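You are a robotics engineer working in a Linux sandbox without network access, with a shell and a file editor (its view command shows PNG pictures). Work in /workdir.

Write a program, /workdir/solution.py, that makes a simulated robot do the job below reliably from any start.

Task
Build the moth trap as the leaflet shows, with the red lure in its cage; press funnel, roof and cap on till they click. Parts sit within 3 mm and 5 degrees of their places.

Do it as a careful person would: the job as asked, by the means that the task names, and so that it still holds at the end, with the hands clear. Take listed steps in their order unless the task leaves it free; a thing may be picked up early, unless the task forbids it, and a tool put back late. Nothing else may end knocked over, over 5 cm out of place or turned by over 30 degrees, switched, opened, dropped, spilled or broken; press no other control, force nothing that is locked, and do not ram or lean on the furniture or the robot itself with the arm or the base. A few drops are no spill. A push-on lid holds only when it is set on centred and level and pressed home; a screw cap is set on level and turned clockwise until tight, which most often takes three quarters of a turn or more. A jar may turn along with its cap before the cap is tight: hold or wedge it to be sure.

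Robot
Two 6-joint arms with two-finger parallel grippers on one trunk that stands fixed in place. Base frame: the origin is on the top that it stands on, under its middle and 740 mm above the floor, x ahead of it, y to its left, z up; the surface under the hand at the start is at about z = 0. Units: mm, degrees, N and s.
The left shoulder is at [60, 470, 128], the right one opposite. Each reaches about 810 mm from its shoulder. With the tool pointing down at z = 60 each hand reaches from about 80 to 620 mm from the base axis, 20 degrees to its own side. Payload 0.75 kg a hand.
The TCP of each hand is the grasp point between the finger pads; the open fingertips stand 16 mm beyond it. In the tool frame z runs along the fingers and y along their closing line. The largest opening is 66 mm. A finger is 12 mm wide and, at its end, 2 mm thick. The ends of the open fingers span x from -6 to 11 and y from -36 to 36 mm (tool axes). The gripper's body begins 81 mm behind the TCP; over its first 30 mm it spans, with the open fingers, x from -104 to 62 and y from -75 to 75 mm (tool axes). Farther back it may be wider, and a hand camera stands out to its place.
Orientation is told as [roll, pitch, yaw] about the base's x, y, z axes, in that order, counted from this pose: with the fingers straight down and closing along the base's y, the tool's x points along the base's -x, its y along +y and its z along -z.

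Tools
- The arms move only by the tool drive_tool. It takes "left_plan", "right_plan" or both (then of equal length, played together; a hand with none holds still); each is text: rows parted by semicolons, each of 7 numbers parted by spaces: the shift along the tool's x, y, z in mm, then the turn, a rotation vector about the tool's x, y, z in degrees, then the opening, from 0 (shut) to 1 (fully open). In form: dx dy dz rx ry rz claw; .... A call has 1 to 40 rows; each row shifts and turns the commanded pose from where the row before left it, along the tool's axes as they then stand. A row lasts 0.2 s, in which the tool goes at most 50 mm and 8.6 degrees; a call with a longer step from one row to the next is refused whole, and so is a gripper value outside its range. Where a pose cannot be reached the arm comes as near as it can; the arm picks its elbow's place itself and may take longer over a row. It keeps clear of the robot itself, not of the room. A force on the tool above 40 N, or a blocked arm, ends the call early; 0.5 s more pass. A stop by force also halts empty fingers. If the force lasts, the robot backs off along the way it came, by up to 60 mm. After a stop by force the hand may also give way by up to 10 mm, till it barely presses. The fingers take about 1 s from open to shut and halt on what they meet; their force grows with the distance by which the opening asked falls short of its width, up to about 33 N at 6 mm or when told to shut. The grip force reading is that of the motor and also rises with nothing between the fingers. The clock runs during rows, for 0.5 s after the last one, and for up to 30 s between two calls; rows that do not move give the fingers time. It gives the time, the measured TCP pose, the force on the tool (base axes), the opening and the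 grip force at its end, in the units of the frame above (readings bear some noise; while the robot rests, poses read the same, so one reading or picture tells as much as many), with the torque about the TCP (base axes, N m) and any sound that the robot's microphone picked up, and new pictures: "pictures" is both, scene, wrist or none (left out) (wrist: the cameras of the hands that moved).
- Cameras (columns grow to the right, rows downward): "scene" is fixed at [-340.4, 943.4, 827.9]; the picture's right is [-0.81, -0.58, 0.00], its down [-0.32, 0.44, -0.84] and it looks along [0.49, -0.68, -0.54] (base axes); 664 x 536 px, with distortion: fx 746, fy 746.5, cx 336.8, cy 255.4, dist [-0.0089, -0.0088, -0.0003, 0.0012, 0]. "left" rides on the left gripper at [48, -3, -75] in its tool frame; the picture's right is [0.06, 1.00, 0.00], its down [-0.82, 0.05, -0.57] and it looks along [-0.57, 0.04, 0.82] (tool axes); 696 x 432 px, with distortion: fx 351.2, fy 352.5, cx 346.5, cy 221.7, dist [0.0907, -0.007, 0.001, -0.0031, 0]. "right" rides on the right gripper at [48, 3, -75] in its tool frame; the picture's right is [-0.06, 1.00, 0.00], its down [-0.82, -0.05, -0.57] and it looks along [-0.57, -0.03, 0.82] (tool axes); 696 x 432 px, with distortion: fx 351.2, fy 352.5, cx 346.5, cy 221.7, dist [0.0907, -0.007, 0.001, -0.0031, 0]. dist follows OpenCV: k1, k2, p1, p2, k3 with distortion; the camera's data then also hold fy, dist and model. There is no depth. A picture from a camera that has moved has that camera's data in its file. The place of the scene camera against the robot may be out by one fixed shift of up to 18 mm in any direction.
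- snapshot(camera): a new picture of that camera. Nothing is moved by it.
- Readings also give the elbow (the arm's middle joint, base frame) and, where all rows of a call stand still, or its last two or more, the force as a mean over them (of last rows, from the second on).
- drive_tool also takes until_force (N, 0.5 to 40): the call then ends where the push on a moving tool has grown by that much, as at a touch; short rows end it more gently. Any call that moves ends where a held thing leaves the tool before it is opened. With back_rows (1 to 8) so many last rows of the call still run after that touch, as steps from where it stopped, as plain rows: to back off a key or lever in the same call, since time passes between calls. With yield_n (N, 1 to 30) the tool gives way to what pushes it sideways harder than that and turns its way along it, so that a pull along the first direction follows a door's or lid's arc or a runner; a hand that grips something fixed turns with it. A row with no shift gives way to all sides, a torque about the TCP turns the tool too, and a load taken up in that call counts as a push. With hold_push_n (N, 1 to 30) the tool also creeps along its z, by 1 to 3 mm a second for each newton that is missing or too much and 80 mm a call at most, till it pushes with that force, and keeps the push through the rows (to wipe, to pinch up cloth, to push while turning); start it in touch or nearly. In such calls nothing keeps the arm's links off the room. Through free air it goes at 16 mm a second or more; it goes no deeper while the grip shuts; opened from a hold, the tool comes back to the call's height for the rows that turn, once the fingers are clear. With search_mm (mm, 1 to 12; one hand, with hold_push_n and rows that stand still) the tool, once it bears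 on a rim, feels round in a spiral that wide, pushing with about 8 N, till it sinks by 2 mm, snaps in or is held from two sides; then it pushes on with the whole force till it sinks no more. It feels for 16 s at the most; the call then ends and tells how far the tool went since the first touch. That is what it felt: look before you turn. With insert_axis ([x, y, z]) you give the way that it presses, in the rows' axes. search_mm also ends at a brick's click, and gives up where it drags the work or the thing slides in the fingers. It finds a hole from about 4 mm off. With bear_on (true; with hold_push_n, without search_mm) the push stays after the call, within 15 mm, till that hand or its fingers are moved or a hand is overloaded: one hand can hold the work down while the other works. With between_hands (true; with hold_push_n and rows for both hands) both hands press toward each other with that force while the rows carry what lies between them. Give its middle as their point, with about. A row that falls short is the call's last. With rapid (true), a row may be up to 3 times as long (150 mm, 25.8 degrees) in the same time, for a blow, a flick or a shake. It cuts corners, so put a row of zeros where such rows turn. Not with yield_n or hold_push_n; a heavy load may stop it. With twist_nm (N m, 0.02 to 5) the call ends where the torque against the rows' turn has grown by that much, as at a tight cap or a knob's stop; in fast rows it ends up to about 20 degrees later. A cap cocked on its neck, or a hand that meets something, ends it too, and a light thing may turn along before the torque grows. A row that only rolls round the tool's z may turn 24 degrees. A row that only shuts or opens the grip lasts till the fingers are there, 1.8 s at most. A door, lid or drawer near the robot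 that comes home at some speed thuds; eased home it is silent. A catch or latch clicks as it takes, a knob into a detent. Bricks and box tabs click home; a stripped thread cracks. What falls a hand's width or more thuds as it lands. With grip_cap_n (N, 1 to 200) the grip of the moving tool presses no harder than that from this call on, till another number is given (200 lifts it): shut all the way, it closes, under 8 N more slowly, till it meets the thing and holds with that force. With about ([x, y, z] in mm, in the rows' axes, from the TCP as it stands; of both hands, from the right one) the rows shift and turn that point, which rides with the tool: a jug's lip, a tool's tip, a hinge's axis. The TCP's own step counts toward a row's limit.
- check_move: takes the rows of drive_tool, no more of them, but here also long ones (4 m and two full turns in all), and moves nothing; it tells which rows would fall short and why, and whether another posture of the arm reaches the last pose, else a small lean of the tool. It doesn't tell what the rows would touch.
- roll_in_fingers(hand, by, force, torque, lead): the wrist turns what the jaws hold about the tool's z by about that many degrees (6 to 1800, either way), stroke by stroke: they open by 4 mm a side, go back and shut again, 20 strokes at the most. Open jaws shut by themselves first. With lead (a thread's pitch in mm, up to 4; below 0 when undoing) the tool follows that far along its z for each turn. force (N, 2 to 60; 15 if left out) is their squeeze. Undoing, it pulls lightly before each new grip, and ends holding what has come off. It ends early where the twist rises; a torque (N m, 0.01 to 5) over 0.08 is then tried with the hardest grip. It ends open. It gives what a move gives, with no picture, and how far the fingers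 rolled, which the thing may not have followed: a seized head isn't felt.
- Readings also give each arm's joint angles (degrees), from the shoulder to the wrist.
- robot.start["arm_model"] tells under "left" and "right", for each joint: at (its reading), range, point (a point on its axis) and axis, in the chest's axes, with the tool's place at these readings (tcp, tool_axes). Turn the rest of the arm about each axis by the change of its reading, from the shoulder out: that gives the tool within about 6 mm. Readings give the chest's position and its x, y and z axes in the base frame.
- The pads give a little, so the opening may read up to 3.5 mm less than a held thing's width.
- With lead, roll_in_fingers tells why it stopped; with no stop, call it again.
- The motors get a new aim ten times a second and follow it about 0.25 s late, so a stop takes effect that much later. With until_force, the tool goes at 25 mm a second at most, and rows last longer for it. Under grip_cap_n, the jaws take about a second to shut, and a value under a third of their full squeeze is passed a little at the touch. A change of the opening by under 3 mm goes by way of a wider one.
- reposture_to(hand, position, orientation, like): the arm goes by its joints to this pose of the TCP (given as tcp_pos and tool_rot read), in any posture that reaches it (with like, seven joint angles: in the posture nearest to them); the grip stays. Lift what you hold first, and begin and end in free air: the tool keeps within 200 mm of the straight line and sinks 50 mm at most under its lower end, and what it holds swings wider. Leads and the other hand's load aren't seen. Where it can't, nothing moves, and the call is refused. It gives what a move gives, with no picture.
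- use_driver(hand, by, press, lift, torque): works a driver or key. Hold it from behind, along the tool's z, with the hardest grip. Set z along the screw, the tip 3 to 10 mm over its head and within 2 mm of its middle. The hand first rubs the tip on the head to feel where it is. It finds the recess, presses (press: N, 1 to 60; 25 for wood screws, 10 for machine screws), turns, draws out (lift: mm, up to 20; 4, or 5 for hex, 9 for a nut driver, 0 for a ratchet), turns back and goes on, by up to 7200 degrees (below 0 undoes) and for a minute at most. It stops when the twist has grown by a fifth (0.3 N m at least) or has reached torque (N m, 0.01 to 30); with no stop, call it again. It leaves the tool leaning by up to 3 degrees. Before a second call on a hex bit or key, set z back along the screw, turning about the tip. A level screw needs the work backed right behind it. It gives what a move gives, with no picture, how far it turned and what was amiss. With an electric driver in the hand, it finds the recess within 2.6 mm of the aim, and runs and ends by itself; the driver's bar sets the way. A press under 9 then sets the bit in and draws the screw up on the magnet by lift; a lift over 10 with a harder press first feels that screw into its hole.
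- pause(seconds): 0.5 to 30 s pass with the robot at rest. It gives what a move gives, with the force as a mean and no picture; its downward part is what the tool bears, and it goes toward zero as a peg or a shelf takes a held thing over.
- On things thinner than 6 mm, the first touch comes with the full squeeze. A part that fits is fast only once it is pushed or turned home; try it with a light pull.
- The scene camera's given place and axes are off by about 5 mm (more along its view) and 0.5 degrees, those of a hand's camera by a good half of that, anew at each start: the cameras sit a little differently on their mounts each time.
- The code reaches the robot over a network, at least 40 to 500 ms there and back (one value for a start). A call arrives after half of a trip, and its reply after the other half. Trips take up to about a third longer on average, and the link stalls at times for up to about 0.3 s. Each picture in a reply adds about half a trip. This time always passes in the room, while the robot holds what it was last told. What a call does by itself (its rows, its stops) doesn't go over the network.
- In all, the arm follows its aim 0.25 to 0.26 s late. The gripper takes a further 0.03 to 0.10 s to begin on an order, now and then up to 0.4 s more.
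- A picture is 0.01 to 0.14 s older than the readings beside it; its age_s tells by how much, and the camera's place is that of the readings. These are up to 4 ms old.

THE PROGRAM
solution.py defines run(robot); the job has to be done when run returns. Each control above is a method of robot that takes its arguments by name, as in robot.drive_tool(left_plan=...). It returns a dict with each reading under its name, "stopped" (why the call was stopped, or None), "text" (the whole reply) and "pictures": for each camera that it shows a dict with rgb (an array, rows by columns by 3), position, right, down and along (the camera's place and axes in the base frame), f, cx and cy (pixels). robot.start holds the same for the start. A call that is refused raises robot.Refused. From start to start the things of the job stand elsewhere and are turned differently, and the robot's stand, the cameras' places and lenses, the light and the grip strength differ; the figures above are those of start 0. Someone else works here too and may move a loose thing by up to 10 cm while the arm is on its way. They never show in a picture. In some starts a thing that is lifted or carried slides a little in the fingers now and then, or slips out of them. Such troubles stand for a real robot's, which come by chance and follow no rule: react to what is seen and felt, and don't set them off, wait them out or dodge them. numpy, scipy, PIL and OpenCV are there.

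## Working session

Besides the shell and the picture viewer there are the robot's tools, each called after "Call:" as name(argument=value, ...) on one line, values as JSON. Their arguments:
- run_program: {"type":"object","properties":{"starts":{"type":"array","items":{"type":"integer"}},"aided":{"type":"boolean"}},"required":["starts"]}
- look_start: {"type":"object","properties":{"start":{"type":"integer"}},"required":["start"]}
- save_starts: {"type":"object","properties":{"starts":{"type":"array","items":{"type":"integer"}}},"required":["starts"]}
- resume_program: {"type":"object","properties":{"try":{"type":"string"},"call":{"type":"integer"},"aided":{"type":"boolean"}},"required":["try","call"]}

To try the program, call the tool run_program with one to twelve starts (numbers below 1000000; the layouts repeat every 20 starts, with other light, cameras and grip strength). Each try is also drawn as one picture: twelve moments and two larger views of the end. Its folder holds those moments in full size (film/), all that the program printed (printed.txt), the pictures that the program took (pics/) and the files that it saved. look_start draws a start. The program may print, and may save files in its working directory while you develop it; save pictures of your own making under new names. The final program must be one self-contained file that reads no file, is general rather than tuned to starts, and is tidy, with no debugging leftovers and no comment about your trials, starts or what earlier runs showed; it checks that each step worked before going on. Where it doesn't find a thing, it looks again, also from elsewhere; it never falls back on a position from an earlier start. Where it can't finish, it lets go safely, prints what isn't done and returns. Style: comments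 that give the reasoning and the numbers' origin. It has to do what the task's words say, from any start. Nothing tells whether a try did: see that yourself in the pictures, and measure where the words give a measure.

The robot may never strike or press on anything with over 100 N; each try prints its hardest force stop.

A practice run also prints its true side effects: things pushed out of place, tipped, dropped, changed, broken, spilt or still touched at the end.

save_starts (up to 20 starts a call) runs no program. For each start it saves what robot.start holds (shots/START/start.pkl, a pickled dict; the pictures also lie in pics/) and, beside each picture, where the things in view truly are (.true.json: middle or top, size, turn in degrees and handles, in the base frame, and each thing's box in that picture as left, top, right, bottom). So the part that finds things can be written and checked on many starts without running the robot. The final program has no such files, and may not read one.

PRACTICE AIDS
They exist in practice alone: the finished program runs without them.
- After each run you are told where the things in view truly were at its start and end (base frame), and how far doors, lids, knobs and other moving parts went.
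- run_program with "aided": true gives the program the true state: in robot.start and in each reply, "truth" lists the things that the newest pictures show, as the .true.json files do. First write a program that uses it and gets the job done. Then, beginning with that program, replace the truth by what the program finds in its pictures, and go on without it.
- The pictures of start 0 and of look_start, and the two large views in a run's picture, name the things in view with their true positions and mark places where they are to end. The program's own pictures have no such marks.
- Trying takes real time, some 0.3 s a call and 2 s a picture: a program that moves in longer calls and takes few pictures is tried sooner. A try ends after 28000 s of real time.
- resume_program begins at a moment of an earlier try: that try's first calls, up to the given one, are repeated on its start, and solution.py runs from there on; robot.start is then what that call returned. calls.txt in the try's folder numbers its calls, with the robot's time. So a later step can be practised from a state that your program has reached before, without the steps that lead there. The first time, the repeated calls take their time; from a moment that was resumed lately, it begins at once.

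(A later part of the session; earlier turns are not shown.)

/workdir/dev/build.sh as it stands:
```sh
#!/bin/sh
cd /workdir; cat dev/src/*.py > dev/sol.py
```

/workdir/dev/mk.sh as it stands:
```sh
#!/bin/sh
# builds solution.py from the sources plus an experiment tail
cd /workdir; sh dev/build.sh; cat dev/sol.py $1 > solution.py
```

```bash
cd /workdir && cat dev/src/d_arm.py dev/src/e_plan.py
```

```text
# ----------------------------------------------------------------------------
# Moving an arm
# ----------------------------------------------------------------------------

# Measured by turning the joints to and fro, and by pressing on the table: how many degrees friction
# keeps each joint behind its aim; how far it sags; and its stiffness in N m for a degree.
PLAY = np.array([0.12, 0.62, 0.5, 0.15, 0.2, 0.15])
SAG = np.array([0, 0.05, 0.3, 0, 0, 0])
STIFFNESS = np.array([5, 5.5, 5, 2, 2, 2])
SHOULDER_JOINT, WRIST_JOINTS = 1, slice(3, 6)
TOUCH = 7.0     # N; friction alone makes the upward force read up to 5
POISE = 5.0     # the height from which a part is aimed at its opening


class Trouble(Exception):
    """A step that did not work."""


class Missing(Trouble):
    """A part that a full search did not bring up."""


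def other_side(side):
    return SIDES[1 - SIDES.index(side)]


def radial(side, point):
    return bearing(point - SHOULDER[side])


class Room:
    """What an arm must keep clear of: table, leaflet, mast, the other arm and the parts."""

    def __init__(self, world, side, places=None, alone=False):
        self.side, self.leaflet = side, world.leaflet
        self.places = places if places is not None else {
            name: place for name, place in world.places().items() if world.chain(name)[-1] != side}
        other = other_side(side)
        # By check_move, an arm gives its own foot a berth that is some 30 mm wider.
        self.balls = np.vstack([MAST, *ARM_FEET.values(), [*SHOULDER[side], 98]])
        self.other = np.zeros((0, 4)) if alone else np.vstack(arm_balls(
            other, world.joints[other], world.place(other), world.gap[other]))

    def distance(self, balls, floor=0.0):
        """The least distance of the balls from anything, with the table counted at the height floor."""
        points = balls[:, :3]
        away = (cdist(points, self.balls[:, :3]) - self.balls[:, 3]).min(1)
        away = np.minimum(away, points[:, 2] - floor)
        if self.leaflet is not None:
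            away = np.minimum(away, leaflet_distance(apply(inv(self.leaflet), points)) - LEAFLET_DOUBT)
        return min([(away - balls[:, 3]).min()] + [SHAPES[name].distance(moved(inv(place), balls))
                                                   for name, place in self.places.items()])

    def in_sight(self, eye, target, spare):
        """Whether nothing stands between the two, up to spare mm from the target."""
        balls = rod(eye, target + spare * (eye - target) / norm(eye - target), 5)
        return self.distance(balls) > 0 and (cdist(balls[:, :3], self.other[:, :3]) > self.other[:, 3]).all()

    def clearance(self, tool, gap, load=None, floor=0.0):
        """The least distance of arm, hand and load (balls, tool frame) from anything."""
        joints = inverse(self.side, tool)
        if joints is None or not within_range(joints):
            return -np.inf
        links = [moved(tool, load)] if load is not None else []
        links += arm_balls(self.side, joints, tool, gap)
        balls = np.vstack(links)
        between_arms = cdist(balls[:, :3], self.other[:, :3]) - self.other[:, 3] - balls[:, 3:]
        # The upper arm starts in its own foot, so it is checked against the other arm only.
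        return min(self.distance(np.vstack(links[:-1]), floor), between_arms.min(initial=np.inf))


def within_range(joints):
    """With 4 degrees to spare for the joints' errors; the elbow must stay bent, the wrist too."""
    return bool((joints > JOINT_RANGE[0] + 4).all() and (joints < JOINT_RANGE[1] - 4).all()
                and joints[2] > 33 and joints[4] > 12)


def line(start, end, stride=20.0):
    """Poses along the straight way, without the start."""
    step = between(start, end)
    count = int(max(norm(step[:3]), 4 * norm(step[3:])) / stride) + 1
    return [nudged(start, step * (i + 1) / count) for i in range(count)]


def swing(side, start, end):
    """Poses along the way on which all joints turn evenly, without the start."""
    first, last = inverse(side, start), inverse(side, end)
    count = int(max(abs(last - first) * [2.5, 2.5, 1.5, 1, 1, 1]) / 6) + 1
    return [forward(side, joints)[2] for joints in np.linspace(first, last, count + 1)[1:]]


def climb(side, tool, clearance):
    """Poses from this one up to 440 mm. Where straight up is tight or out of reach, a stride also
    goes in, out or aside, or leans the hand outward, which draws the wrist in."""
    path = [tool]
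    while path[-1][2, 3] < 440:
        out = outward(radial(side, path[-1][:3, 3]))
        across, best, best_worth = np.cross(UP, out), None, -np.inf
        for penalty, (ahead, aside, lean) in enumerate(((0, 0, 0), (0, 0, 5), (-15, 0, 0), (-15, 0, 5), (0, 15, 0),
                                                       (0, -15, 0), (15, 0, 0), (-35, 0, 0))):
            if best_worth >= 28 - penalty:
                break
            tool = nudged(path[-1], np.r_[20 * UP + ahead * out + aside * across, -lean * across])
            worth = min(clearance(tool), 28) - penalty
            if worth > best_worth:
                best, best_worth = tool, worth
        if best is None:
            break
        path.append(best)
    return path


class Arm:
    def __init__(self, robot, world, side):
        self.robot, self.world, self.side = robot, world, side
        self.claw, self.reply, self.heard, self.view = 1.0, {}, "", None
        self.handle = None          # the part by which it holds its load
        self.watches = None         # the part in the other hand that it has come to look at
        self.aim, self.sag = world.read[side], SAG.copy()   # the aim is the commanded pose

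    @property
    def tool(self):
        return self.world.place(self.side)

    @property
    def gap(self):
        return self.world.gap[self.side]

    @property
    def held(self):
        return next((name for name, parent in self.world.parent.items() if parent == self.side), None)

    @property
    def slipped(self):
        """The thinnest hold, the pot's rim, keeps the fingers 4 mm apart."""
        return self.held is not None and self.gap < 1.5

    def load(self):
        """What the hand carries, as points in the tool frame."""
        points = [apply(inv(self.tool) @ self.world.place(name), SHAPES[name].hull)
                  for name in self.world.stack(self.side)]
        return np.pad(np.vstack(points), [(0, 0), (0, 1)]) if points else None

    @property
    def angles(self):
        """Worked back from the tool's pose, which reads finer than the joints."""
        return inverse(self.side, self.world.read[self.side])

    @property
    def push(self):
        """How hard the tool is pushed up."""
        return self.reply[self.side + "_ft_force"][2]

    def play(self, aims):
        """Commands these poses, one a row, with the grip as it is set."""
        for first in range(0, len(aims), 40):
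            batch = [self.aim, *aims[first:first + 40]]
            steps = [inv(before) @ after for before, after in zip(batch, batch[1:])]
            plan = "; ".join(" ".join(f"{v:.3f}" for v in [*step[:3, 3], *rotvec(step[:3, :3]), self.claw])
                             for step in steps)
            self.reply = self.robot.drive_tool(**{self.side + "_plan": plan})
            self.world.note(self.reply)
            self.heard += self.reply.get("heard") or ""
            halted = self.reply["stopped"] or "out of reach" in self.reply["text"] and "out of reach"
            self.aim = self.world.read[self.side] if halted else batch[-1]
            if self.slipped:
                raise Trouble(f"the {self.held} slipped out of the fingers")
            if halted:
                raise Trouble(f"the {self.side} arm was stopped ({halted})")

    def set_claw(self, opening):
        self.claw = opening / OPENING
        self.play([self.aim] * 3)

    def turn_joints(self, targets, lead=None):
        """Takes the joints through these angles, each with its aim ahead by its play.

        A joint that is not to turn is held by its friction: it is aimed where it stands if its play
        is wide, else it keeps its aim. A further lead, for a push, sets all aims anew.
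        Returns by how much the turned joints missed.
        """
        at, turned, aims = self.angles, np.zeros(6, bool), [self.aim]
        aim = np.where((PLAY > 0.3) | (lead is not None), at - self.sag, inverse(self.side, self.aim))
        for angles in targets:
            turns = abs(angles - at) > 0.05
            aim = np.where(turns, angles - self.sag + np.sign(angles - at) * PLAY, aim)
            at, turned = np.where(turns, angles, at), turned | turns
            aims += line(aims[-1], forward(self.side, aim if lead is None else aim + lead)[2], 33)
        self.play(aims[1:] + aims[-1:])
        return turned * (self.angles - at)

    def turn_freely(self, targets):
        """The same in free air, where a miss teaches the sag. Up to 0.3 degrees of it is chance."""
        miss = self.turn_joints(targets)
        if self.push < TOUCH:
            self.sag += np.sign(miss) * np.maximum(np.minimum(abs(miss) / 2, 0.2), abs(miss) - 0.5)

    def way(self, path, stride):
        """Joint angles through these true poses, at most stride mm apart."""
        angles = [inverse(self.side, self.world.reading_for(self.side, tool))
                  for start, end in zip([self.tool, *path], path) for tool in line(start, end, stride)]
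        if any(row is None for row in angles):
            raise Trouble(f"the {self.side} arm can't reach that far")
        return angles

    def move(self, *path):
        self.watches = None
        self.turn_freely(self.way(path, 22 if self.held else 30))

    def rise(self, height):
        """Straight up; with no height it only takes the push off."""
        self.turn_joints(self.way([raised(self.tool, max(height, 0))], 12), lead=0)

    def settle(self, goal, tolerance):
        """Straight to a pose near by, and again while it is off. Tells whether it got near."""
        for _ in range(4):
            self.turn_freely(self.way([goal], 8))
            off = between(self.tool, goal)
            if max(norm(off[:2]), abs(off[2]) / 1.5, norm(off[3:])) < tolerance or self.push > TOUCH + 2:
                break
        print("   settle", _, off, self.push)  # DEV
        return norm(off[:3]) < tolerance + 3

    def levers(self, points):
        """How these points of the tool move for a degree of each joint: point, direction, joint."""
        angles = self.angles
        return slopes(lambda step: apply(forward(self.side, angles + step)[2], points), 6)

    def take_aim(self, goal, points, tolerance):
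        """From just above a pose, trims the wrist till a dip will bring the tool's points onto it.

        Each joint sticks and then slips by some 0.3 degrees. That is 2.5 mm for the long links but
        only 1 mm for the wrist, so a few tries with the wrist alone land within half of that.
        """
        for attempt in range(14):
            error, levers = apply(goal, points) - apply(self.tool, points), self.levers(points)
            # The dip's arc will take up the height and so shift the points a little.
            arc = levers[:, :2, SHOULDER_JOINT] / levers[:, 2:, SHOULDER_JOINT].mean()
            miss = error[:, :2] - arc * error[:, 2].mean()
            if np.linalg.norm(miss, axis=1).max() < tolerance * (1 + attempt / 12):
                break
            if error[:, 2].max() > -1.5 or abs(miss).max() > 4:
                self.settle(raised(goal, POISE), 2)
                continue
            effect = (levers[:, :2] - arc[..., None] * levers[:, 2].mean(0))[..., WRIST_JOINTS].reshape(-1, 3)
            angles = self.angles
            angles[WRIST_JOINTS] += np.linalg.solve(effect.T @ effect + 0.3 * np.eye(3), effect.T @ miss.ravel())
            self.turn_freely([angles])
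        print("   aim", attempt, np.linalg.norm(miss, axis=1).max().round(2), error[:, 2].mean().round(1))  # DEV

    def dip(self, height):
        """Down to that height by the shoulder alone, whose jerks are nearly upright and so do no harm."""
        angles, lever = self.angles, self.levers(np.zeros((1, 3)))[0, 2, SHOULDER_JOINT]
        step = np.eye(6)[SHOULDER_JOINT] * min(height - self.tool[2, 3], 0) / lever
        self.turn_joints([angles + step / 2, angles + step])

    def press(self, goal, point, force):
        """Toward the goal, bearing straight down with this much more force at a point of the tool."""
        torques = -force * self.levers(point[None])[0, 2] * np.degrees(1e-3)
        self.turn_joints(self.way([goal], 4), lead=torques / STIFFNESS)

    def ways(self, goal, clearance):
        """Paths to try, the short ones first: up, across and down, and then also drawn in on top."""
        if inverse(self.side, goal) is None or inverse(self.side, self.tool) is None:
            return
        yield swing(self.side, self.tool, goal)
        climbs = [climb(self.side, end, clearance) for end in (self.tool, goal)]
        for pull, height in grid([0, 100, 200], [120, 200, 280, 360, 440]):
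            up, down = ([tool for i, tool in enumerate(poses) if not i or tool[2, 3] < height + 10]
                        for poses in climbs)
            first, last = (pose(-pull * outward(radial(self.side, poses[-1][:3, 3]))) @ poses[-1]
                           for poses in (up, down))
            if clearance(first) > -np.inf and clearance(last) > -np.inf:
                yield (up[1:] + line(up[-1], first) + swing(self.side, first, last) + line(last, down[-1])
                       + down[-2::-1])

    def route(self, goal):
        """A clear way to the goal, or None."""
        room, load = Room(self.world, self.side), self.load()

        def clearance(tool):
            return room.clearance(tool, max(self.gap, self.claw * OPENING), load)

        ends = [(end[:3, 3], clearance(end)) for end in (self.tool, goal)]
        best, best_score = None, -10
        for path in self.ways(goal, clearance):
            score = np.inf
            for tool in path:
                # 25 mm covers the arm's lag and cut corners; near the ends less has to do.
                wanted = min(25, *[0.8 * max(free, 0) + 0.1 * norm(tool[:3, 3] - at) for at, free in ends
                                   if free > -np.inf])
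                score = min(score, clearance(tool) - wanted)
                if score <= best_score:
                    break
            else:
                best, best_score = path, score
                if score >= 0:
                    break
        return best

    def travel(self, goal):
        path = self.route(goal)
        if path is None:
            raise Trouble(f"the {self.side} arm finds no clear way")
        self.move(*path)

    def look(self):
        """Takes a picture and returns the verdicts on it."""
        self.view = self.world.see(self.side, self.robot.snapshot(camera=self.side)["pictures"][self.side])
        return self.view.verdicts

    def looking_at(self, target, distance, heading, slope):
        """The tool pose whose camera sees the target below the fingertips, so far away and down."""
        # The camera's picture is free of the fingers from 3 to 27 degrees off the tool's axis.
        tool = tool_pose([0, 0, 0], heading, 90 - slope - 19)
        sight = rot(heading * UP) @ rot(slope * Y_AXIS) @ X_AXIS
        eye = (tool @ self.world.given_mount[self.side])[:3, 3]
        return pose(target - distance * sight - eye, tool[:3, :3])

    def viewpoints(self, target, spare, distances, slopes_down, turns):
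        """Free poses with a clear view of the target: for each turn off the arm's line, the best."""
        room = Room(self.world, self.side)
        for turn in turns:
            for slope, distance in grid(slopes_down, distances):
                tool = self.looking_at(target, distance, radial(self.side, target) + turn, slope)
                eye = (tool @ self.world.given_mount[self.side])[:3, 3]
                if room.clearance(tool, OPENING) > 22 and room.in_sight(eye, target, spare):
                    yield tool
                    break

    def look_from(self, tool):
        """The verdicts on a picture from there; none if there is no way."""
        path = self.route(tool)
        if path is None:
            return {}
        self.move(*path)
        return self.look()


# ----------------------------------------------------------------------------
# How the parts are held and where they go
# ----------------------------------------------------------------------------

# The spot that the pads pinch: its distance from the part's axis, its height and the part's width there;
# and how far the fingertips reach past it. The pot is taken by its rim, the funnel by a post, the roof
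# by its boss and the cage by its collar.
Hold = namedtuple("Hold", "radius height width depth")
HOLDS = {"pot": Hold(63, 98, 4.4, 10), "funnel": Hold(POST_CIRCLE, 58, 12, 10), "roof": Hold(0, 26.5, 42, 5),
         "cage": Hold(0, 41, 31, 11), "lure": Hold(0, 18, 13, 5), "cap": Hold(0, 17, 42, 9)}

# In the leaflet's order: what a part sits on and how high; how far above that it enters its tight fit;
# and how far above that it is let go, as the fingers can't follow. Parts that click go all the way.
Seat = namedtuple("Seat", "base height entry release")
SEATS = {"funnel": Seat("pot", 97, 8, 0), "roof": Seat("funnel", 78, 9.5, 0),
         "cage": Seat("roof", 0, 40, 16), "lure": Seat("cage", 2, 51, 46), "cap": Seat("roof", 32, 10, 0)}
HOVER = 30.0        # the height over a part or its entry from which the hand comes straight down
RELEASE = 14.0      # by how much the fingers open to let go

Grasp = namedtuple("Grasp", "cost side tool opening")


def awkwardness(side, tool):
    """Zero for a hand that leans away from its shoulder by 20 degrees, which suits both the table
    and the top of the trap; it grows with a turned wrist and a stretched elbow."""
    joints = inverse(side, tool)
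    if joints is None or not within_range(joints):
        return np.inf
    easy = tool_pose(tool[:3, 3], radial(side, tool[:3, 3]), 20)
    turn = rotvec(easy[:3, :3].T @ tool[:3, :3])
    return norm(turn * [1 / 15, 1 / 12, 1 / 40]) + max(50 - joints[2], 0) / 10


def tightness(clearance, least, ample):
    return np.inf if clearance < least else 4 * max(ample - clearance, 0) / (ample - least)


def grips(name, place):
    """Tool poses that hold the part. The gripper's body clears the table at leans of -40 to 50 degrees."""
    hold, lying = HOLDS[name], 45 < tilt(place) < 135
    pad = TIP - hold.depth * UP
    turns = bearing(place[:3, 2]) + np.array([0, 180]) if lying else np.arange(0, 360, 15)
    for turn, lean in grid(turns, np.arange(-10 if tilt(place) < 45 else -40, 51, 10)):
        tool = tool_pose([0, 0, 0], turn, lean)
        if tilt(place) < 45:
            tool = pose(turn=place[:3, :3]) @ tool
        # Rim and posts are pinched from inside and outside, so that the pads bear the overhang.
        for angle in (turn + 90, turn - 90) if hold.radius else (0,):
            if name == "funnel":
                if abs(wrap(angle - 45, 90)) > 30:
                    continue
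                angle -= wrap(angle - 45, 90)
            tool[:3, 3] = apply(place, hold.radius * outward(angle) + hold.height * UP) - tool[:3, :3] @ pad
            lowest = (apply(tool, FINGER[:, :3])[:, 2] - FINGER[:, 3]).min()
            yield raised(tool, max(1 - lowest, 0))


def best_grasp(world, name, places, afterward, sides=SIDES):
    """The best way to take a part, or None; afterward(side, tool) is the cost of what follows."""
    options = sorted(((awkwardness(side, tool), side, tool) for tool in grips(name, places[name])
                      for side in sides), key=lambda option: option[0])
    rest = {other: place for other, place in places.items() if other != name}
    rooms = {side: Room(world, side, rest, alone=True) for side in sides}
    best, later = Grasp(20, None, None, 0), {}
    for cost, side, tool in options:
        if cost > best.cost:
            break
        # Grasps that differ only by a turn about the part's axis lead on alike, but for the roof.
        held = inv(tool) @ places[name]
        kind = (side, *np.round(held[:3, 2:].ravel(), 1), round(held[1, 0], 2) * (name == "roof"))
        for opening in sorted({OPENING, min(HOLDS[name].width + 18, OPENING)}, reverse=True):
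            total = cost + (opening < OPENING) + later.get(kind, 0)
            free = np.inf
            for height in (0, HOVER, 2 * HOVER):
                if total + tightness(free, 3, 18) < best.cost:
                    # The table's height is known best: 3 mm over it do as well as 18 from the rest.
                    free = min(free, rooms[side].clearance(raised(tool, height), opening, floor=-15))
            total += tightness(free, 3, 18)
            if total < best.cost and SHAPES[name].distance(moved(inv(held), hand_balls(opening))) > 0.5:
                if kind not in later:
                    later[kind] = afterward(side, tool)
                    total += later[kind]
                if total < best.cost:
                    best = Grasp(total, side, tool, opening)
    return best if best.side else None


def best_turn_at(room, name, goal, held, heights, four_ways=False):
    """Cost and turn about the goal's axis with which the hand best brings a part there.

    held is the part's pose in the tool frame; the hand must be free at both heights over the goal.
    """
    options = []
    # One of the free turns lays the fingers' closing line along the goal's y, which is level.
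    for turn in range(0, 360, 90) if four_ways else np.arange(90, 450, 15) - bearing(held[1, :3]):
        tools = [raised(goal @ pose(turn=rot(turn * UP)), height) @ inv(held) for height in heights]
        options.append((max(awkwardness(room.side, tool) for tool in tools), turn, tools))
    best, width = (np.inf, None), HOLDS[name].width
    for cost, turn, (low, high) in sorted(options, key=lambda option: option[0]):
        if cost >= best[0]:
            break
        cost += tightness(room.clearance(high, width), 5, 15) + tightness(
            min(room.clearance(low, gap, floor=-2) for gap in (width, width + RELEASE)), 0.5, 3)
        if cost < best[0]:
            best = cost, turn
    return best


def seating(world, side, name, places, held):
    """Cost and turn for putting a held part in its seat. The roof fits in four turns only."""
    seat = SEATS[name]
    room = Room(world, side, {other: place for other, place in places.items() if other != name}, alone=True)
    return best_turn_at(room, name, places[seat.base] @ pose(seat.height * UP), held,
                        (seat.release, seat.entry + HOVER), name == "roof")


def plan_fitting(world, name, places):
    """The best grasp with which a part can go straight into its seat, or None."""
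    return best_grasp(world, name, places, lambda side, tool: seating(
        world, side, name, places, inv(tool) @ places[name])[0])


def cost_of_rest(world, names, places):
    """Of fitting these parts one after the other, with the trap growing where it stands."""
    places, total = dict(places), 0
    for name in names:
        grasp = plan_fitting(world, name, places)
        if grasp is None:
            return np.inf
        total += grasp.cost
        places[name] = places[SEATS[name].base] @ pose(SEATS[name].height * UP)
    return total


def elbow_room(world, spot, radius, places):
    """How far a disc on the table stands from the other things."""
    room = Room(world, SIDES[0], {}, alone=True)
    fixed = room.distance(np.array([[*spot, 0, radius]]), floor=-np.inf)
    return min([fixed] + [norm(apply(place, SHAPES[name].middle)[:2] - spot) - radius - SHAPES[name].radius
                          for name, place in places.items()])
```

```bash
cd /workdir && cat dev/src/f_job.py; cat dev/xdev.py
```

```text
# ----------------------------------------------------------------------------
# The job
# ----------------------------------------------------------------------------

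def mirrored(side, position, heading, lean):
    """A tool pose that is given for the left arm, for either."""
    return tool_pose(np.multiply(position, [1, -SENSE[side], 1]), -SENSE[side] * heading, lean)


class Job:
    def __init__(self, robot):
        self.robot, self.world = robot, World(robot.start)
        self.arms = {side: Arm(robot, self.world, side) for side in SIDES}
        self.to_fit = list(SEATS)

    def other(self, arm):
        return self.arms[other_side(arm.side)]

    # ---- looking ----

    def park(self, *arms):
        """High up on the arm's own side, with its camera on the middle of the table."""
        for arm in arms or 2 * list(self.arms.values()):    # twice, as one may be in the other's way
            rest = mirrored(arm.side, [190, 330, 340], -55, 20)
            if norm(between(arm.tool, rest)) > 25:
                arm.claw = float(not arm.held)
                arm.move(*arm.route(rest) or [])

    def overview(self):
        return self.world.see("scene", self.robot.snapshot(camera="scene")["pictures"]["scene"])

    def survey(self):
        """Looks the table over from above the leaflet's height, which also calibrates the arms."""
        for camera in ("scene", *SIDES):
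            self.world.see(camera, self.robot.start["pictures"][camera])
        for arm in self.arms.values():
            room = Room(self.world, arm.side)
            arm.move(*[tool for tool in climb(arm.side, arm.tool, lambda tool: room.clearance(tool, OPENING))
                       if tool[2, 3] < 350])
        views = []
        for arm in (self.arms["right"], self.arms["left"]):
            for position, heading, lean in (([300, 200, 340], -50, 15), ([170, 200, 340], -110, 0),
                                            ([200, 200, 340], 10, 25), ([190, 330, 340], -55, 20)):
                arm.travel(mirrored(arm.side, position, heading, lean))
                arm.look()
                views.append(arm.view)
        self.world.leaflet = find_leaflet([*views, self.overview()], self.world.places())

    def known(self, name):
        return name in self.world.parent and self.world.chain(name)[-1] not in self.world.lost

    def free_arms(self, spot):
        """The nearer first."""
        return sorted((arm for arm in self.arms.values() if not arm.held),
                      key=lambda arm: norm(spot - SHOULDER[arm.side]))

    def find(self, name):
        """Unless the part's place is known, looks for it: first where it was, then everywhere."""
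        if self.known(name):
            return
        near = self.world.place(name)[:3, 3] * [1, 1, 0] if name in self.world.parent else 250 * X_AXIS
        self.park()
        self.overview()
        spots = sorted(grid([60, 260, 460], [-330, -110, 110, 330], [0]), key=lambda spot: norm(spot - near))
        for turns, slopes_down in (([0, 30, -30], [70, 55]), ([-50, 50, 0], [50, 80])):
            for spot in [near, *spots]:
                if self.known(name):
                    return
                arm = self.free_arms(spot)[0]
                self.park(self.other(arm))
                for tool in islice(arm.viewpoints(spot, 120, [380, 440, 320], slopes_down, turns), 1):
                    arm.look_from(tool)
        if not self.known(name):
            raise Missing(f"the {name} is nowhere to be seen")

    def inspect(self, name):
        """Looks at a part from near by till it is seen to stand still."""
        shape = SHAPES[name]
        for turn in (0, 35, -35, 70, -70):
            self.find(name)
            target = apply(self.world.place(name), shape.middle)
            for arm in self.free_arms(target):
                tool = next(arm.viewpoints(target, shape.radius + shape.height / 2,
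                                           [240, 300, 360], [60, 75, 45], [turn]), None)
                if tool is not None:
                    verdict = arm.look_from(tool).get(name)
                    if verdict == "seen" or verdict == "moved" and arm.look().get(name) == "seen":
                        return
                    if turn:
                        self.world.lost.add(self.world.chain(name)[-1])
                    break
        raise Trouble(f"there is no good view of the {name}")

    # ---- taking and putting down ----

    def carrier(self, name):
        """What comes along when this part is lifted: the whole trap if it is fitted, else itself."""
        return name if name in self.to_fit else "pot"

    def take(self, name, plan):
        """Grips a part as plan() advises and lifts it. Returns the arm, or None if there is no plan."""
        world, width, root = self.world, HOLDS[name].width, self.carrier(name)
        for attempt in range(4):
            self.find(name)
            if attempt or tilt(world.place(name)) > 45:
                self.inspect(name)
            grasp = plan()
            print("   plan", name, grasp and (round(grasp.cost, 1), grasp.side, round(tilt(grasp.tool @ pose(turn=FINGERS_DOWN))), round(tilt(world.place(name))), grasp.opening))  # DEV
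            if grasp is None:
                return None
            arm = self.arms[grasp.side]
            self.park(self.other(arm))
            if self.reach_for(arm, name, grasp):
                arm.set_claw(0)
                # The pads give by up to 3.5 mm; the pot's rim is only 4 mm thick.
                if max(width - 5, 1.5) < arm.gap < width + 4:
                    world.put(root, arm.side, inv(arm.tool) @ world.place(root), spread_of(1.5, 4, 3))
                    arm.handle = name
                    arm.rise(HOVER)
                    arm.look()
                    return arm
                print(f"The fingers missed the {name}.")
                arm.set_claw(grasp.opening)
            arm.rise(grasp.tool[2, 3] + 2 * HOVER - arm.tool[2, 3])
            arm.claw = 1.0
        raise Trouble(f"the {name} could not be gripped")

    def reach_for(self, arm, name, grasp):
        """Brings the open fingers round a part, looking on the way whether it is still there."""
        hold = inv(self.world.place(name)) @ grasp.tool

        def goal(height=0):
            return raised(self.world.place(name) @ hold, height)

        arm.claw = 1.0
        arm.travel(goal(2 * HOVER))
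        self.world.loosen(self.carrier(name), spread_of(1.5, 1, 1))
        if arm.look().get(name) != "seen" or norm(between(goal(), grasp.tool)) > 10:
            return False
        arm.claw = grasp.opening / OPENING
        arm.settle(goal(HOVER), 2)
        if arm.look().get(name) not in ("seen", "there"):
            return False
        if not arm.settle(goal(3), 2) or arm.look().get(name) in ("moved", "gone"):
            return False
        near = arm.settle(goal(), 1.2)
        if near and name == "roof" and arm.push < TOUCH:
            arm.dip(goal(-3)[2, 3])     # its boss is low, so the fingertips go on till they touch
        print("   grip", near, between(goal(), arm.tool), arm.push)  # DEV
        return near

    def let_go(self, arm, parent, relative, spread):
        """Takes the push off, opens the fingers a little and draws the hand up."""
        arm.rise(0)
        self.world.put(arm.held, parent, relative, spread)
        arm.set_claw(min(arm.gap + RELEASE, OPENING))
        arm.rise(2 * HOVER)
        arm.set_claw(OPENING)

    def put_down(self, arm, stands):
        """Sets what the hand holds on the table, in the first of these poses that it can reach."""
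        world, root = self.world, arm.held
        self.measure_held(arm, arm.handle)
        room = Room(world, arm.side, alone=True)
        for stand in stands:
            cost, turn = best_turn_at(room, arm.handle, stand, world.relative(root), (0, HOVER))
            if cost < 15:
                break
        else:
            raise Trouble(f"there is no place to put the {root} down")

        def goal(height):
            return raised(stand @ pose(turn=rot(turn * UP)) @ inv(world.relative(root)), height)

        arm.travel(goal(HOVER))
        world.loosen(root, spread_of(1.5, 2, 2))
        arm.look()
        arm.settle(goal(POISE), 2)
        for depth in (3, 6, 9, 12):     # till the table stops it
            arm.dip(goal(-depth)[2, 3])
            if arm.push > TOUCH or arm.tool[2, 3] > goal(5 - depth)[2, 3]:
                break
        print("   put", depth, between(goal(0), arm.tool), arm.push)  # DEV
        self.let_go(arm, None, SHAPES[root].settled(world.place(root)), spread_of(4, 1, 4))
        arm.look()

    def measure_held(self, arm, name):
        """How the part hangs in the fingers, seen by the other hand if this one can't tell."""
        other, target = self.other(arm), apply(self.world.place(name), SHAPES[name].middle)
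        if arm.look().get(name) not in MEASURED:
            for tool in islice(other.viewpoints(target, SHAPES[name].radius + 40, [280, 340, 420, 520],
                                                [35, 50], [0, 30, -30]), 2):
                if other.look_from(tool).get(name) in MEASURED:
                    break
        self.park(other)

    def stands(self, root, side):
        """Poses on free spots of the table, the best first: upright, and on its side if it has toppled."""
        world, shape = self.world, SHAPES[root]
        place, joined = world.place(root), world.stack(root)
        others = {name: at for name, at in world.places().items() if name not in joined}
        radius = SHAPES["roof" if root == "pot" else root].radius
        turns = [rot(bearing(place[:3, 0]) * UP)] * (tilt(place) < 135)
        if tilt(place) > 45:
            turns += [rot(turn * UP) @ rot(shape.rest_tilts[1] * Y_AXIS) for turn in range(0, 360, 45)]
        # The trap belongs between the arms; loose parts on the given side of it, well away.
        favourite, ample = ([270, 0], 70) if root == "pot" else ([260, -200 * SENSE[side]], 110)
        rated, spots = [], []
        for spot in grid(np.arange(120, 461, 20), np.arange(-340, 341, 20)):
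            room = elbow_room(world, spot, radius, others)
            if room > 12:
                rated.append((norm((spot - favourite) * [0.5, 1]) - 2 * min(room, ample), spot))
        for _, spot in sorted(rated, key=lambda item: item[0]):
            if all(norm(spot - other) > 45 for other in spots):
                spots.append(spot)
                yield from (shape.grounded(turn, spot) for turn in turns)

    def rearrange(self, root, to_fit, gain=0):
        """Carries a loose part, or the trap, to where these parts are easier to fit by at least gain.

        Tells whether it did.
        """
        world = self.world
        joined, places = world.stack(root), world.places()
        now, options = cost_of_rest(world, to_fit, places), []
        if now < gain + 2:
            return False
        stands = self.stands(root, self.free_arms(places[root][:3, 3])[0].side)
        for stand in islice(stands, 4 if tilt(places[root]) < 45 else 18):
            after = {part: stand @ inv(places[root]) @ places[part] for part in joined}
            options.append((cost_of_rest(world, to_fit, {**places, **after}), stand))
        # The trap is carried by its topmost part that is fast.
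        handle = [part for part in SHAPES if part == root
                  or part in joined and part not in (*SMALL, *self.to_fit)][-1]
        for cost, stand in sorted(options, key=lambda option: option[0]):
            if cost >= now - gain:
                break

            def plan():
                places = world.places()
                rest = {part: place for part, place in places.items() if part not in joined}
                return best_grasp(world, handle, places, lambda side, tool: best_turn_at(
                    Room(world, side, rest, alone=True), handle, stand, inv(tool) @ places[root], (0, HOVER))[0])

            print("   rearrange", handle, round(now, 1), round(cost, 1), stand[:3, 3], stand[:3, 2])  # DEV
            arm = self.take(handle, plan)
            if arm:
                self.put_down(arm, chain([stand], self.stands(root, arm.side)))
                return True
        return False

    # ---- fitting ----

    def sight(self, arm, name, slack):
        """Looks with both hands till it is sure where the held part is against its seat.

        Since the last look, part and trap may have shifted by about slack.
        """
        world, seat, other = self.world, SEATS[name], self.other(arm)
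        world.loosen(name, spread_of(slack, slack, slack))
        world.loosen("pot", spread_of(slack, slack, slack))
        trap = world.place("pot")
        looks = [arm.look(), other.look()] if other.watches == name else [arm.look()]
        target = apply(world.place(seat.base), (seat.height + seat.entry + 10) * UP)
        views = other.viewpoints(target, 90, [230, 270, 320, 400], [33, 22, 45], [35, -35, 0, 60, -60, 18, -18])
        for tool in islice(views, 4):
            sure = len(looks) > 1 and world.shows(looks[-1], "pot") and world.doubt(name, seat.base) < 0.6
            if sure or "pot" in world.lost or norm(between(trap, world.place("pot"))[:3]) > 15:
                break
            looks.append(other.look_from(tool))
            other.watches = name
        if not any(world.shows(verdicts, "pot") for verdicts in looks):
            world.lost.add("pot")
        print("   doubt", round(world.doubt(name, seat.base), 2), between(ORIGIN, world.relative(name)))  # DEV
        return "pot" not in world.lost and world.doubt(name, seat.base) < 1.5

    def line_up(self, arm, name):
        """Holds the part over its seat. Returns the seat's pose on its base, and the hand's goal."""
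        world, seat = self.world, SEATS[name]
        for _ in range(4):
            self.find("pot")
            turn = seating(world, arm.side, name, world.places(), world.relative(name))[1]
            if turn is None:
                raise Trouble(f"the {name} can't be brought to its seat as it is held")
            home = pose(seat.height * UP, rot(turn * UP))

            def goal(height=0):
                return raised(world.place(seat.base) @ home @ inv(world.relative(name)), height)

            before = goal()
            if norm(between(arm.tool, goal(seat.entry + HOVER))) > 25:
                self.park(self.other(arm))
            arm.travel(goal(seat.entry + HOVER))
            if self.sight(arm, name, 1.5) and norm(between(before, goal())) < 15:
                return home, goal
            print("   again", between(before, goal()))  # DEV
        raise Trouble(f"the {name} could not be lined up with its seat")

    def enter(self, arm, name, goal):
        """Dips the part into its opening. Where it meets the rim, it looks again and tries beside that."""
        seat = SEATS[name]
        for offset in np.vstack([np.zeros((2, 3)), ring(1.1, 0, 5)[[0, 2, 4, 1, 3]]]):
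            before = goal()
            arm.settle(goal(seat.entry + POISE), 2)
            if not self.sight(arm, name, 0.6) or norm(between(before, goal())) > 8:
                return False
            feet = apply(self.world.relative(name), POSTS if name == "roof" else np.zeros((1, 3)))
            arm.take_aim(pose(offset) @ goal(seat.entry), feet, 0.45)
            rim = goal(seat.entry)[2, 3]
            for depth in (5.5, 7.5, 9.5, 11.5):
                arm.dip(rim - depth)
                print("   dip", depth, round(rim - arm.tool[2, 3], 1), between(goal(), arm.tool)[:2], arm.push, arm.heard)  # DEV
                if arm.tool[2, 3] < rim - 3:     # well beyond the error of the rim's height
                    return True
                if arm.push > 2 * TOUCH:
                    break
            arm.rise(rim + POISE - arm.tool[2, 3])
        return False

    def drive_home(self, arm, name, goal):
        """Lowers the part to where it is let go, or presses till it clicks. Tells whether that worked."""
        seat = SEATS[name]
        if seat.release:
            if arm.tool[2, 3] > goal(seat.release + 2)[2, 3]:
                arm.press(goal(seat.release), np.zeros(3), 0)
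            return True
        # The clicks take 5 to 15 N, and the robot stops at 40.
        for force in (0, 5, 10, 15, 20, 25):
            if "snap" in arm.heard or arm.tool[2, 3] < goal(-4)[2, 3] or arm.push > 28:
                break
            arm.press(goal(), self.world.relative(name)[:3, 3], force)
            print("   press", force, between(goal(), arm.tool), arm.reply[arm.side + "_ft_force"], arm.heard)  # DEV
        return "snap" in arm.heard

    def insert(self, arm, name):
        """Puts the held part into its seat and lets go. Returns the seat's pose on its base."""
        seat = SEATS[name]
        for _ in range(3):
            home, goal = self.line_up(arm, name)
            arm.heard = ""
            if self.enter(arm, name, goal) and self.drive_home(arm, name, goal):
                self.let_go(arm, seat.base, home, spread_of(2, 2, 2))
                self.world.loosen("pot", spread_of(2, 1, 2))
                return home
            print(f"The {name} did not go in.")
            arm.rise(goal(seat.entry + HOVER)[2, 3] - arm.tool[2, 3])
        raise Trouble(f"the {name} does not go into its seat")

    def lure_shows(self, arm):
        """Whether red shows down in the cage; None if no hand gets a view into it."""
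        shows = None
        for watcher in (arm, self.other(arm)):
            mouth = self.world.place("cage") @ pose(SHAPES["cage"].height * UP)
            for tool in islice(watcher.viewpoints(mouth[:3, 3], 15, [130, 170], [84, 76],
                                                  [0, 45, -45, 90, -90, 135, -135]), 2):
                self.park(self.other(watcher))
                if watcher.look_from(tool):
                    bore = np.vstack([ring(radius, SHAPES["cage"].height, 4 * radius) for radius in range(1, 10)])
                    seen = watcher.view.evidence(watcher.view.project(apply(self.world.place("cage"), bore)), RED, 50)
                    print("   red", round((seen == RED).mean(), 2), round((seen >= 0).mean(), 2))  # DEV
                    if (seen == RED).mean() > 0.08:
                        return True
                    shows = False
        return shows

    def check(self, arm, name, home, clicked):
        """Whether a part that has left the fingers is fitted. If it isn't even in sight, it is lost."""
        world, seat, other = self.world, SEATS[name], self.other(arm)
        verdicts = [arm.look().get(name), other.look().get(name)]
        target = apply(world.place(name), SHAPES[name].height * UP)
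        for tool in islice(other.viewpoints(target, 90, [230, 300], [45, 33], [0, 35, -35]), 3):
            if name == "lure" or set(verdicts) & set(MEASURED):
                break
            verdicts.append(other.look_from(tool).get(name))
        seen = self.lure_shows(arm) if name == "lure" else set(verdicts) & set(MEASURED)
        off = between(home, world.relative(name))
        print("   seated", verdicts, off)  # DEV
        # A click is proof enough unless a picture speaks against it.
        fitted = (clicked or seen and seat.release) and norm(off[:3]) < 3 and norm(off[3:5]) < 5
        if fitted:
            world.put(name, seat.base, home, spread_of(0.2, 0.1, 0.2))
            self.to_fit.remove(name)
        elif not seen:
            self.lose(name)
        return fitted

    def fit(self, name):
        world = self.world
        self.find("pot")
        for _ in range(3):
            arm = self.take(name, lambda: plan_fitting(world, name, world.places()))
            if arm:
                break
            # No hand can bring it straight to its seat: it, the trap or a neighbour has to move.
            movable = sorted(["pot", *self.to_fit], key=lambda part: norm((world.place(part) - world.place(name))[:2, 3]))
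            if not any(self.rearrange(part, [name]) for part in movable):
                break
        if not arm:
            raise Trouble(f"there is no way to bring the {name} to its seat")
        home = self.insert(arm, name)
        if not self.check(arm, name, home, "snap" in arm.heard):
            raise Trouble(f"the {name} is not in its seat")

    def lose(self, name):
        """Until it is seen again, the part is taken to lie on the table below its last place."""
        self.world.put(name, None, SHAPES[name].settled(self.world.place(name)), spread_of(20, 1, 20))
        self.world.lost.add(name)

    def after_slip(self, arm):
        """A part that slips out over its seat may stay on the trap, or even fall into place."""
        world, name, home = self.world, arm.held, None
        if name == self.to_fit[0]:
            seat = SEATS[name]
            over = inv(world.place(seat.base)) @ world.place(name)
            if norm(over[:2, 3]) < 30:
                home = pose(seat.height * UP, rot(bearing(over[:3, 0]) * UP))
                world.put(name, seat.base, home, spread_of(6, 5, 5))
        if home is None:
            self.lose(name)
        arm.set_claw(OPENING)
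        arm.rise(HOVER)
        if home is None:
            arm.look()
        else:
            self.check(arm, name, home, False)

    def recover(self):
        """Empties the hands after a step that failed."""
        for arm in self.arms.values():
            if arm.slipped:
                self.after_slip(arm)
            elif arm.held:
                self.put_down(arm, self.stands(arm.held, arm.side))

    def abandon(self):
        """Where a load can't be taken to a free spot, it is lowered onto whatever is under it."""
        for arm in self.arms.values():
            while arm.held and arm.push < TOUCH and arm.tool[2, 3] > 15:
                arm.press(raised(arm.tool, -8), np.zeros(3), 0)
            if arm.held:
                self.let_go(arm, None, self.world.place(arm.held), spread_of(20, 1, 20))
        self.park()

    def assemble(self):
        self.recover()
        if self.world.leaflet is None:
            self.survey()
        for name in SHAPES:
            self.find(name)
        if len(self.to_fit) == len(SEATS):
            self.rearrange("pot", self.to_fit, gain=4)
        while self.to_fit:
            print("STEP", self.to_fit[0])  # DEV
            self.fit(self.to_fit[0])
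        self.park()

    def tries(self, step, count):
        """Repeats a step that meets trouble. Tells whether it got through."""
        for _ in range(count):
            try:
                step()
                return True
            except (Trouble, self.robot.Refused) as trouble:
                print(f"Trouble: {trouble}.")
                if isinstance(trouble, Missing):
                    break
        return False

    def build(self):
        if self.tries(self.assemble, 10):
            print("The trap is built.")
            return
        self.tries(self.recover, 3)
        self.tries(self.abandon, 2)
        print("Not fitted:", ", ".join(self.to_fit) or "nothing")


def run(robot):
    Job(robot).build()


import sys; sys.path.insert(0,'/workdir/dev')
from rec import Rec
_run=run
def run(robot):
    import time
    robot=Rec(robot,globals())
    try: _run(robot)
    finally: robot.finish()
```

```bash
cd /workdir && export OMP_NUM_THREADS=1 && sh dev/mk.sh dev/xdev.py && cat dev/t8.py && time python dev/t8.py "range(20)" 2>&1 | tail -60; cat dev/rec.py
```

```text
from viz import *
import json,glob,sys
for s in eval(sys.argv[1]):
    st=pickle.load(open(f'shots/{s}/start.pkl','rb'));T={}
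    for f in glob.glob(f'shots/{s}/pics/*.true.json'): T.update({tname(t):t for t in json.load(open(f))['things']})
    w=World(st)
    for c in('scene','left','right'): v=w.see(c,st['pictures'][c])
    print(s,' '.join(f"{n}({w.place(n)[0,3]-T[n]['centre'][0]:.0f},{w.place(n)[1,3]-T[n]['centre'][1]:.0f}"+(f",{wrap(bearing(w.place(n)[:3,0])-T[n]['yaw'],90):.0f}" if n in('roof','funnel') else '')+")" if n in w.parent and n in T else f"{n}--" for n in SHAPES),sorted(w.mount_known))
0 pot(9,-3) funnel(11,-3,-0) roof(6,-5,-1) cap(8,-5) cage-- lure(9,-4) ['left', 'right']
1 pot(2,-2) funnel(1,3,0) roof(-2,-1,-1) cap(1,2) cage(88,-125) lure(1,3) ['left', 'right']
2 pot(-1,3) funnel(-3,3,1) roof-- cap(-1,1) cage(-0,3) lure(-1,3) ['left', 'right']
3 pot(3,-6) funnel(4,-4,-0) roof(0,-7,0) cap(2,-6) cage(2,-4) lure(1,-6) ['left', 'right']
4 pot(-4,-3) funnel-- roof(-1,-0,0) cap(-6,2) cage(-3,-1) lure(-3,1) ['left', 'right']
5 pot(7,3) funnel(4,0,1) roof(5,-0,-1) cap(8,-0) cage(8,-1) lure(6,-0) ['left', 'right']
6 pot(3,1) funnel(-1,0,0) roof-- cap(1,-2) cage-- lure-- ['left', 'right']
7 pot(-2,-2) funnel(-2,-1,0) roof(-2,-1,0) cap(-1,-2) cage(-2,-1) lure(-2,-3) ['left', 'right']
8 pot(-5,-4) funnel(-6,-2,1) roof(-7,-3,-0) cap(-5,-3) cage-- lure(-4,-2) ['right']
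9 pot(0,1) funnel-- roof(3,1,0) cap(1,0) cage(1,-1) lure(-0,-1) ['left', 'right']
10 pot(-2,-4) funnel-- roof(-4,-6,-1) cap(-3,-6) cage(-3,-5) lure(-2,-4) ['left', 'right']
11 pot(-1,0) funnel(-2,-1,1) roof(-0,-2,-0) cap(0,-0) cage(-1,-2) lure(-2,-1) ['left', 'right']
12 pot(-0,7) funnel(-1,5,0) roof(-1,4,-0) cap(-1,5) cage(-1,5) lure(0,4) ['left', 'right']
13 pot(-6,-2) funnel(-8,-3,0) roof(-7,-4,0) cap(-6,-3) cage(-8,-3) lure(-6,-2) ['left', 'right']
14 pot(1,-4) funnel(-2,-3,1) roof(2,-0,0) cap(1,-1) cage(-1,-2) lure(-0,-1) ['left', 'right']
15 pot(1,5) funnel(2,4,-1) roof(-0,3,0) cap(1,3) cage(0,3) lure-- ['right']
16 pot(7,-2) funnel(3,-1,1) roof(5,-10,-1) cap(7,-10) cage(-0,6) lure(1,5) ['left', 'right']
17 pot(2,-20) funnel(3,-19,-1) roof(-6,-17,-0) cap-- cage-- lure-- ['right']
18 pot(6,-2) funnel(4,-3,0) roof(3,-4,0) cap(4,-2) cage(3,-2) lure(4,-2) ['right']
19 pot(8,12) funnel(8,12,0) roof(-10,-8,-3) cap(4,8) cage-- lure(4,7) ['left', 'right']
# dev-only recorder: dumps the world before every picture; the log goes to log.txt
import pickle,cv2,numpy as np,os,time,builtins
np.set_printoptions(precision=1,suppress=True,linewidth=200)
class Rec:
    def __init__(s,robot,mod):
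        s._r=robot;s.start=robot.start;s.Refused=robot.Refused;s.truth={};s.n=0;s.k=0;s.t=0;s.t0=time.time();s.mod=mod
        s._t(robot.start);os.makedirs('w',exist_ok=True);s.f=open('log.txt','w');s.g=open('moves.txt','w');s.short=[];s.w=None
        def pr(*a,**k):
            builtins.print(*a,**k,file=s.f,flush=True);t=' '.join(map(str,a))
            if not t.startswith((' ','STEP')): s.short.append(f'[c{s.n}] {t}')
        mod['print']=s.pr=pr
        W=mod['World'];W._see=W.see
        def see(w,camera,pic,*a,**k):
            s.w=w;p=dict(pic);p['rgb']=cv2.imencode('.png',pic['rgb'])[1]
            before=pickle.dumps(w.__dict__)
            v=W._see(w,camera,pic,*a,**k)
            pickle.dump(dict(before=before,camera=camera,pic=p,truth=s.truth,args=(a,k),call=s.n),open(f'w/{s.k:03d}.pkl','wb'))
            out=[]
            for n,vd in v.verdicts.items():
                if vd in (None,'hidden'): continue
                e=''
                if n in s.truth and n in w.parent and s.fresh:
                    e='(%.0f,%.0f,%.0f)'%tuple(mod['apply'](w.place(n),mod['SHAPES'][n].middle)-s.truth[n]['centre'])
                out.append(f'{n}:{vd[0]}{e}')
            pr(f'  #{s.k} c{s.n} t{s.t:.0f} {camera}',*out);s.k+=1
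            return v
        W.see=see
    def _t(s,r):
        s.fresh=bool(r.get('truth'));s.t=r.get('time_s',s.t)
        if s.fresh: s.truth={t['name'].split()[-1]:t for t in r['truth']}
    def __getattr__(s,name):
        f=getattr(s._r,name)
        def call(*a,**k):
            r=f(*a,**k);s.n+=1;s._t(r)
            for sd in('left','right'):
                if sd+'_plan' in k:
                    rows=np.array([[float(x) for x in row.split()] for row in k[sd+'_plan'].split(';')])
                    ro,pi,ya=r[sd+'_tool_rot'];R=s.mod['rot'];M=R([0,0,ya])@R([0,pi,0])@R([ro,0,0])@np.diag([-1,1,-1.])
                    builtins.print(f'c{s.n} t{s.t:.0f}',sd[0],len(rows),M@rows[:,:3].sum(0),'at',np.array(r[sd+'_tcp_pos']),np.array(r[sd+'_tool_rot']),'F',np.array(r[sd+'_ft_force']),'g',r[sd+'_finger_gap'],r[sd+'_finger_force'],r.get('heard') or '',{x:v for x,v in k.items() if 'plan' not in x} or '',file=s.g,flush=True)
            if r.get('stopped') or r.get('heard'):
                sd=[x for x in('left','right') if x+'_plan' in k][:1] or ['left']
                s.pr(f"{'  ' if 'snap' in (r.get('heard') or '') and not r.get('stopped') else ''}! c{s.n} t{s.t:.0f}",(r.get('stopped') or '').split(';')[0] or None,r.get('heard'),sd[0],r.get(sd[0]+'_tcp_pos'),r.get(sd[0]+'_finger_gap'))
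            return r
        return call
    def finish(s):
        if s.w is not None and s.w.leaflet is not None: s.pr('  leaflet',s.mod['apply'](s.w.leaflet,[96.5,0,0]),s.mod['bearing'](s.w.leaflet[:3,0])-90)
        s.pr(f'  end: {s.k} pictures, {time.time()-s.t0:.0f} s real, {time.process_time():.0f} s cpu')
        for t in s.short[:10]: builtins.print(t[:130].replace('; the commanded pose is now the measured one',''))
real	1m21.192s
user	1m17.195s
sys	0m0.857s
```

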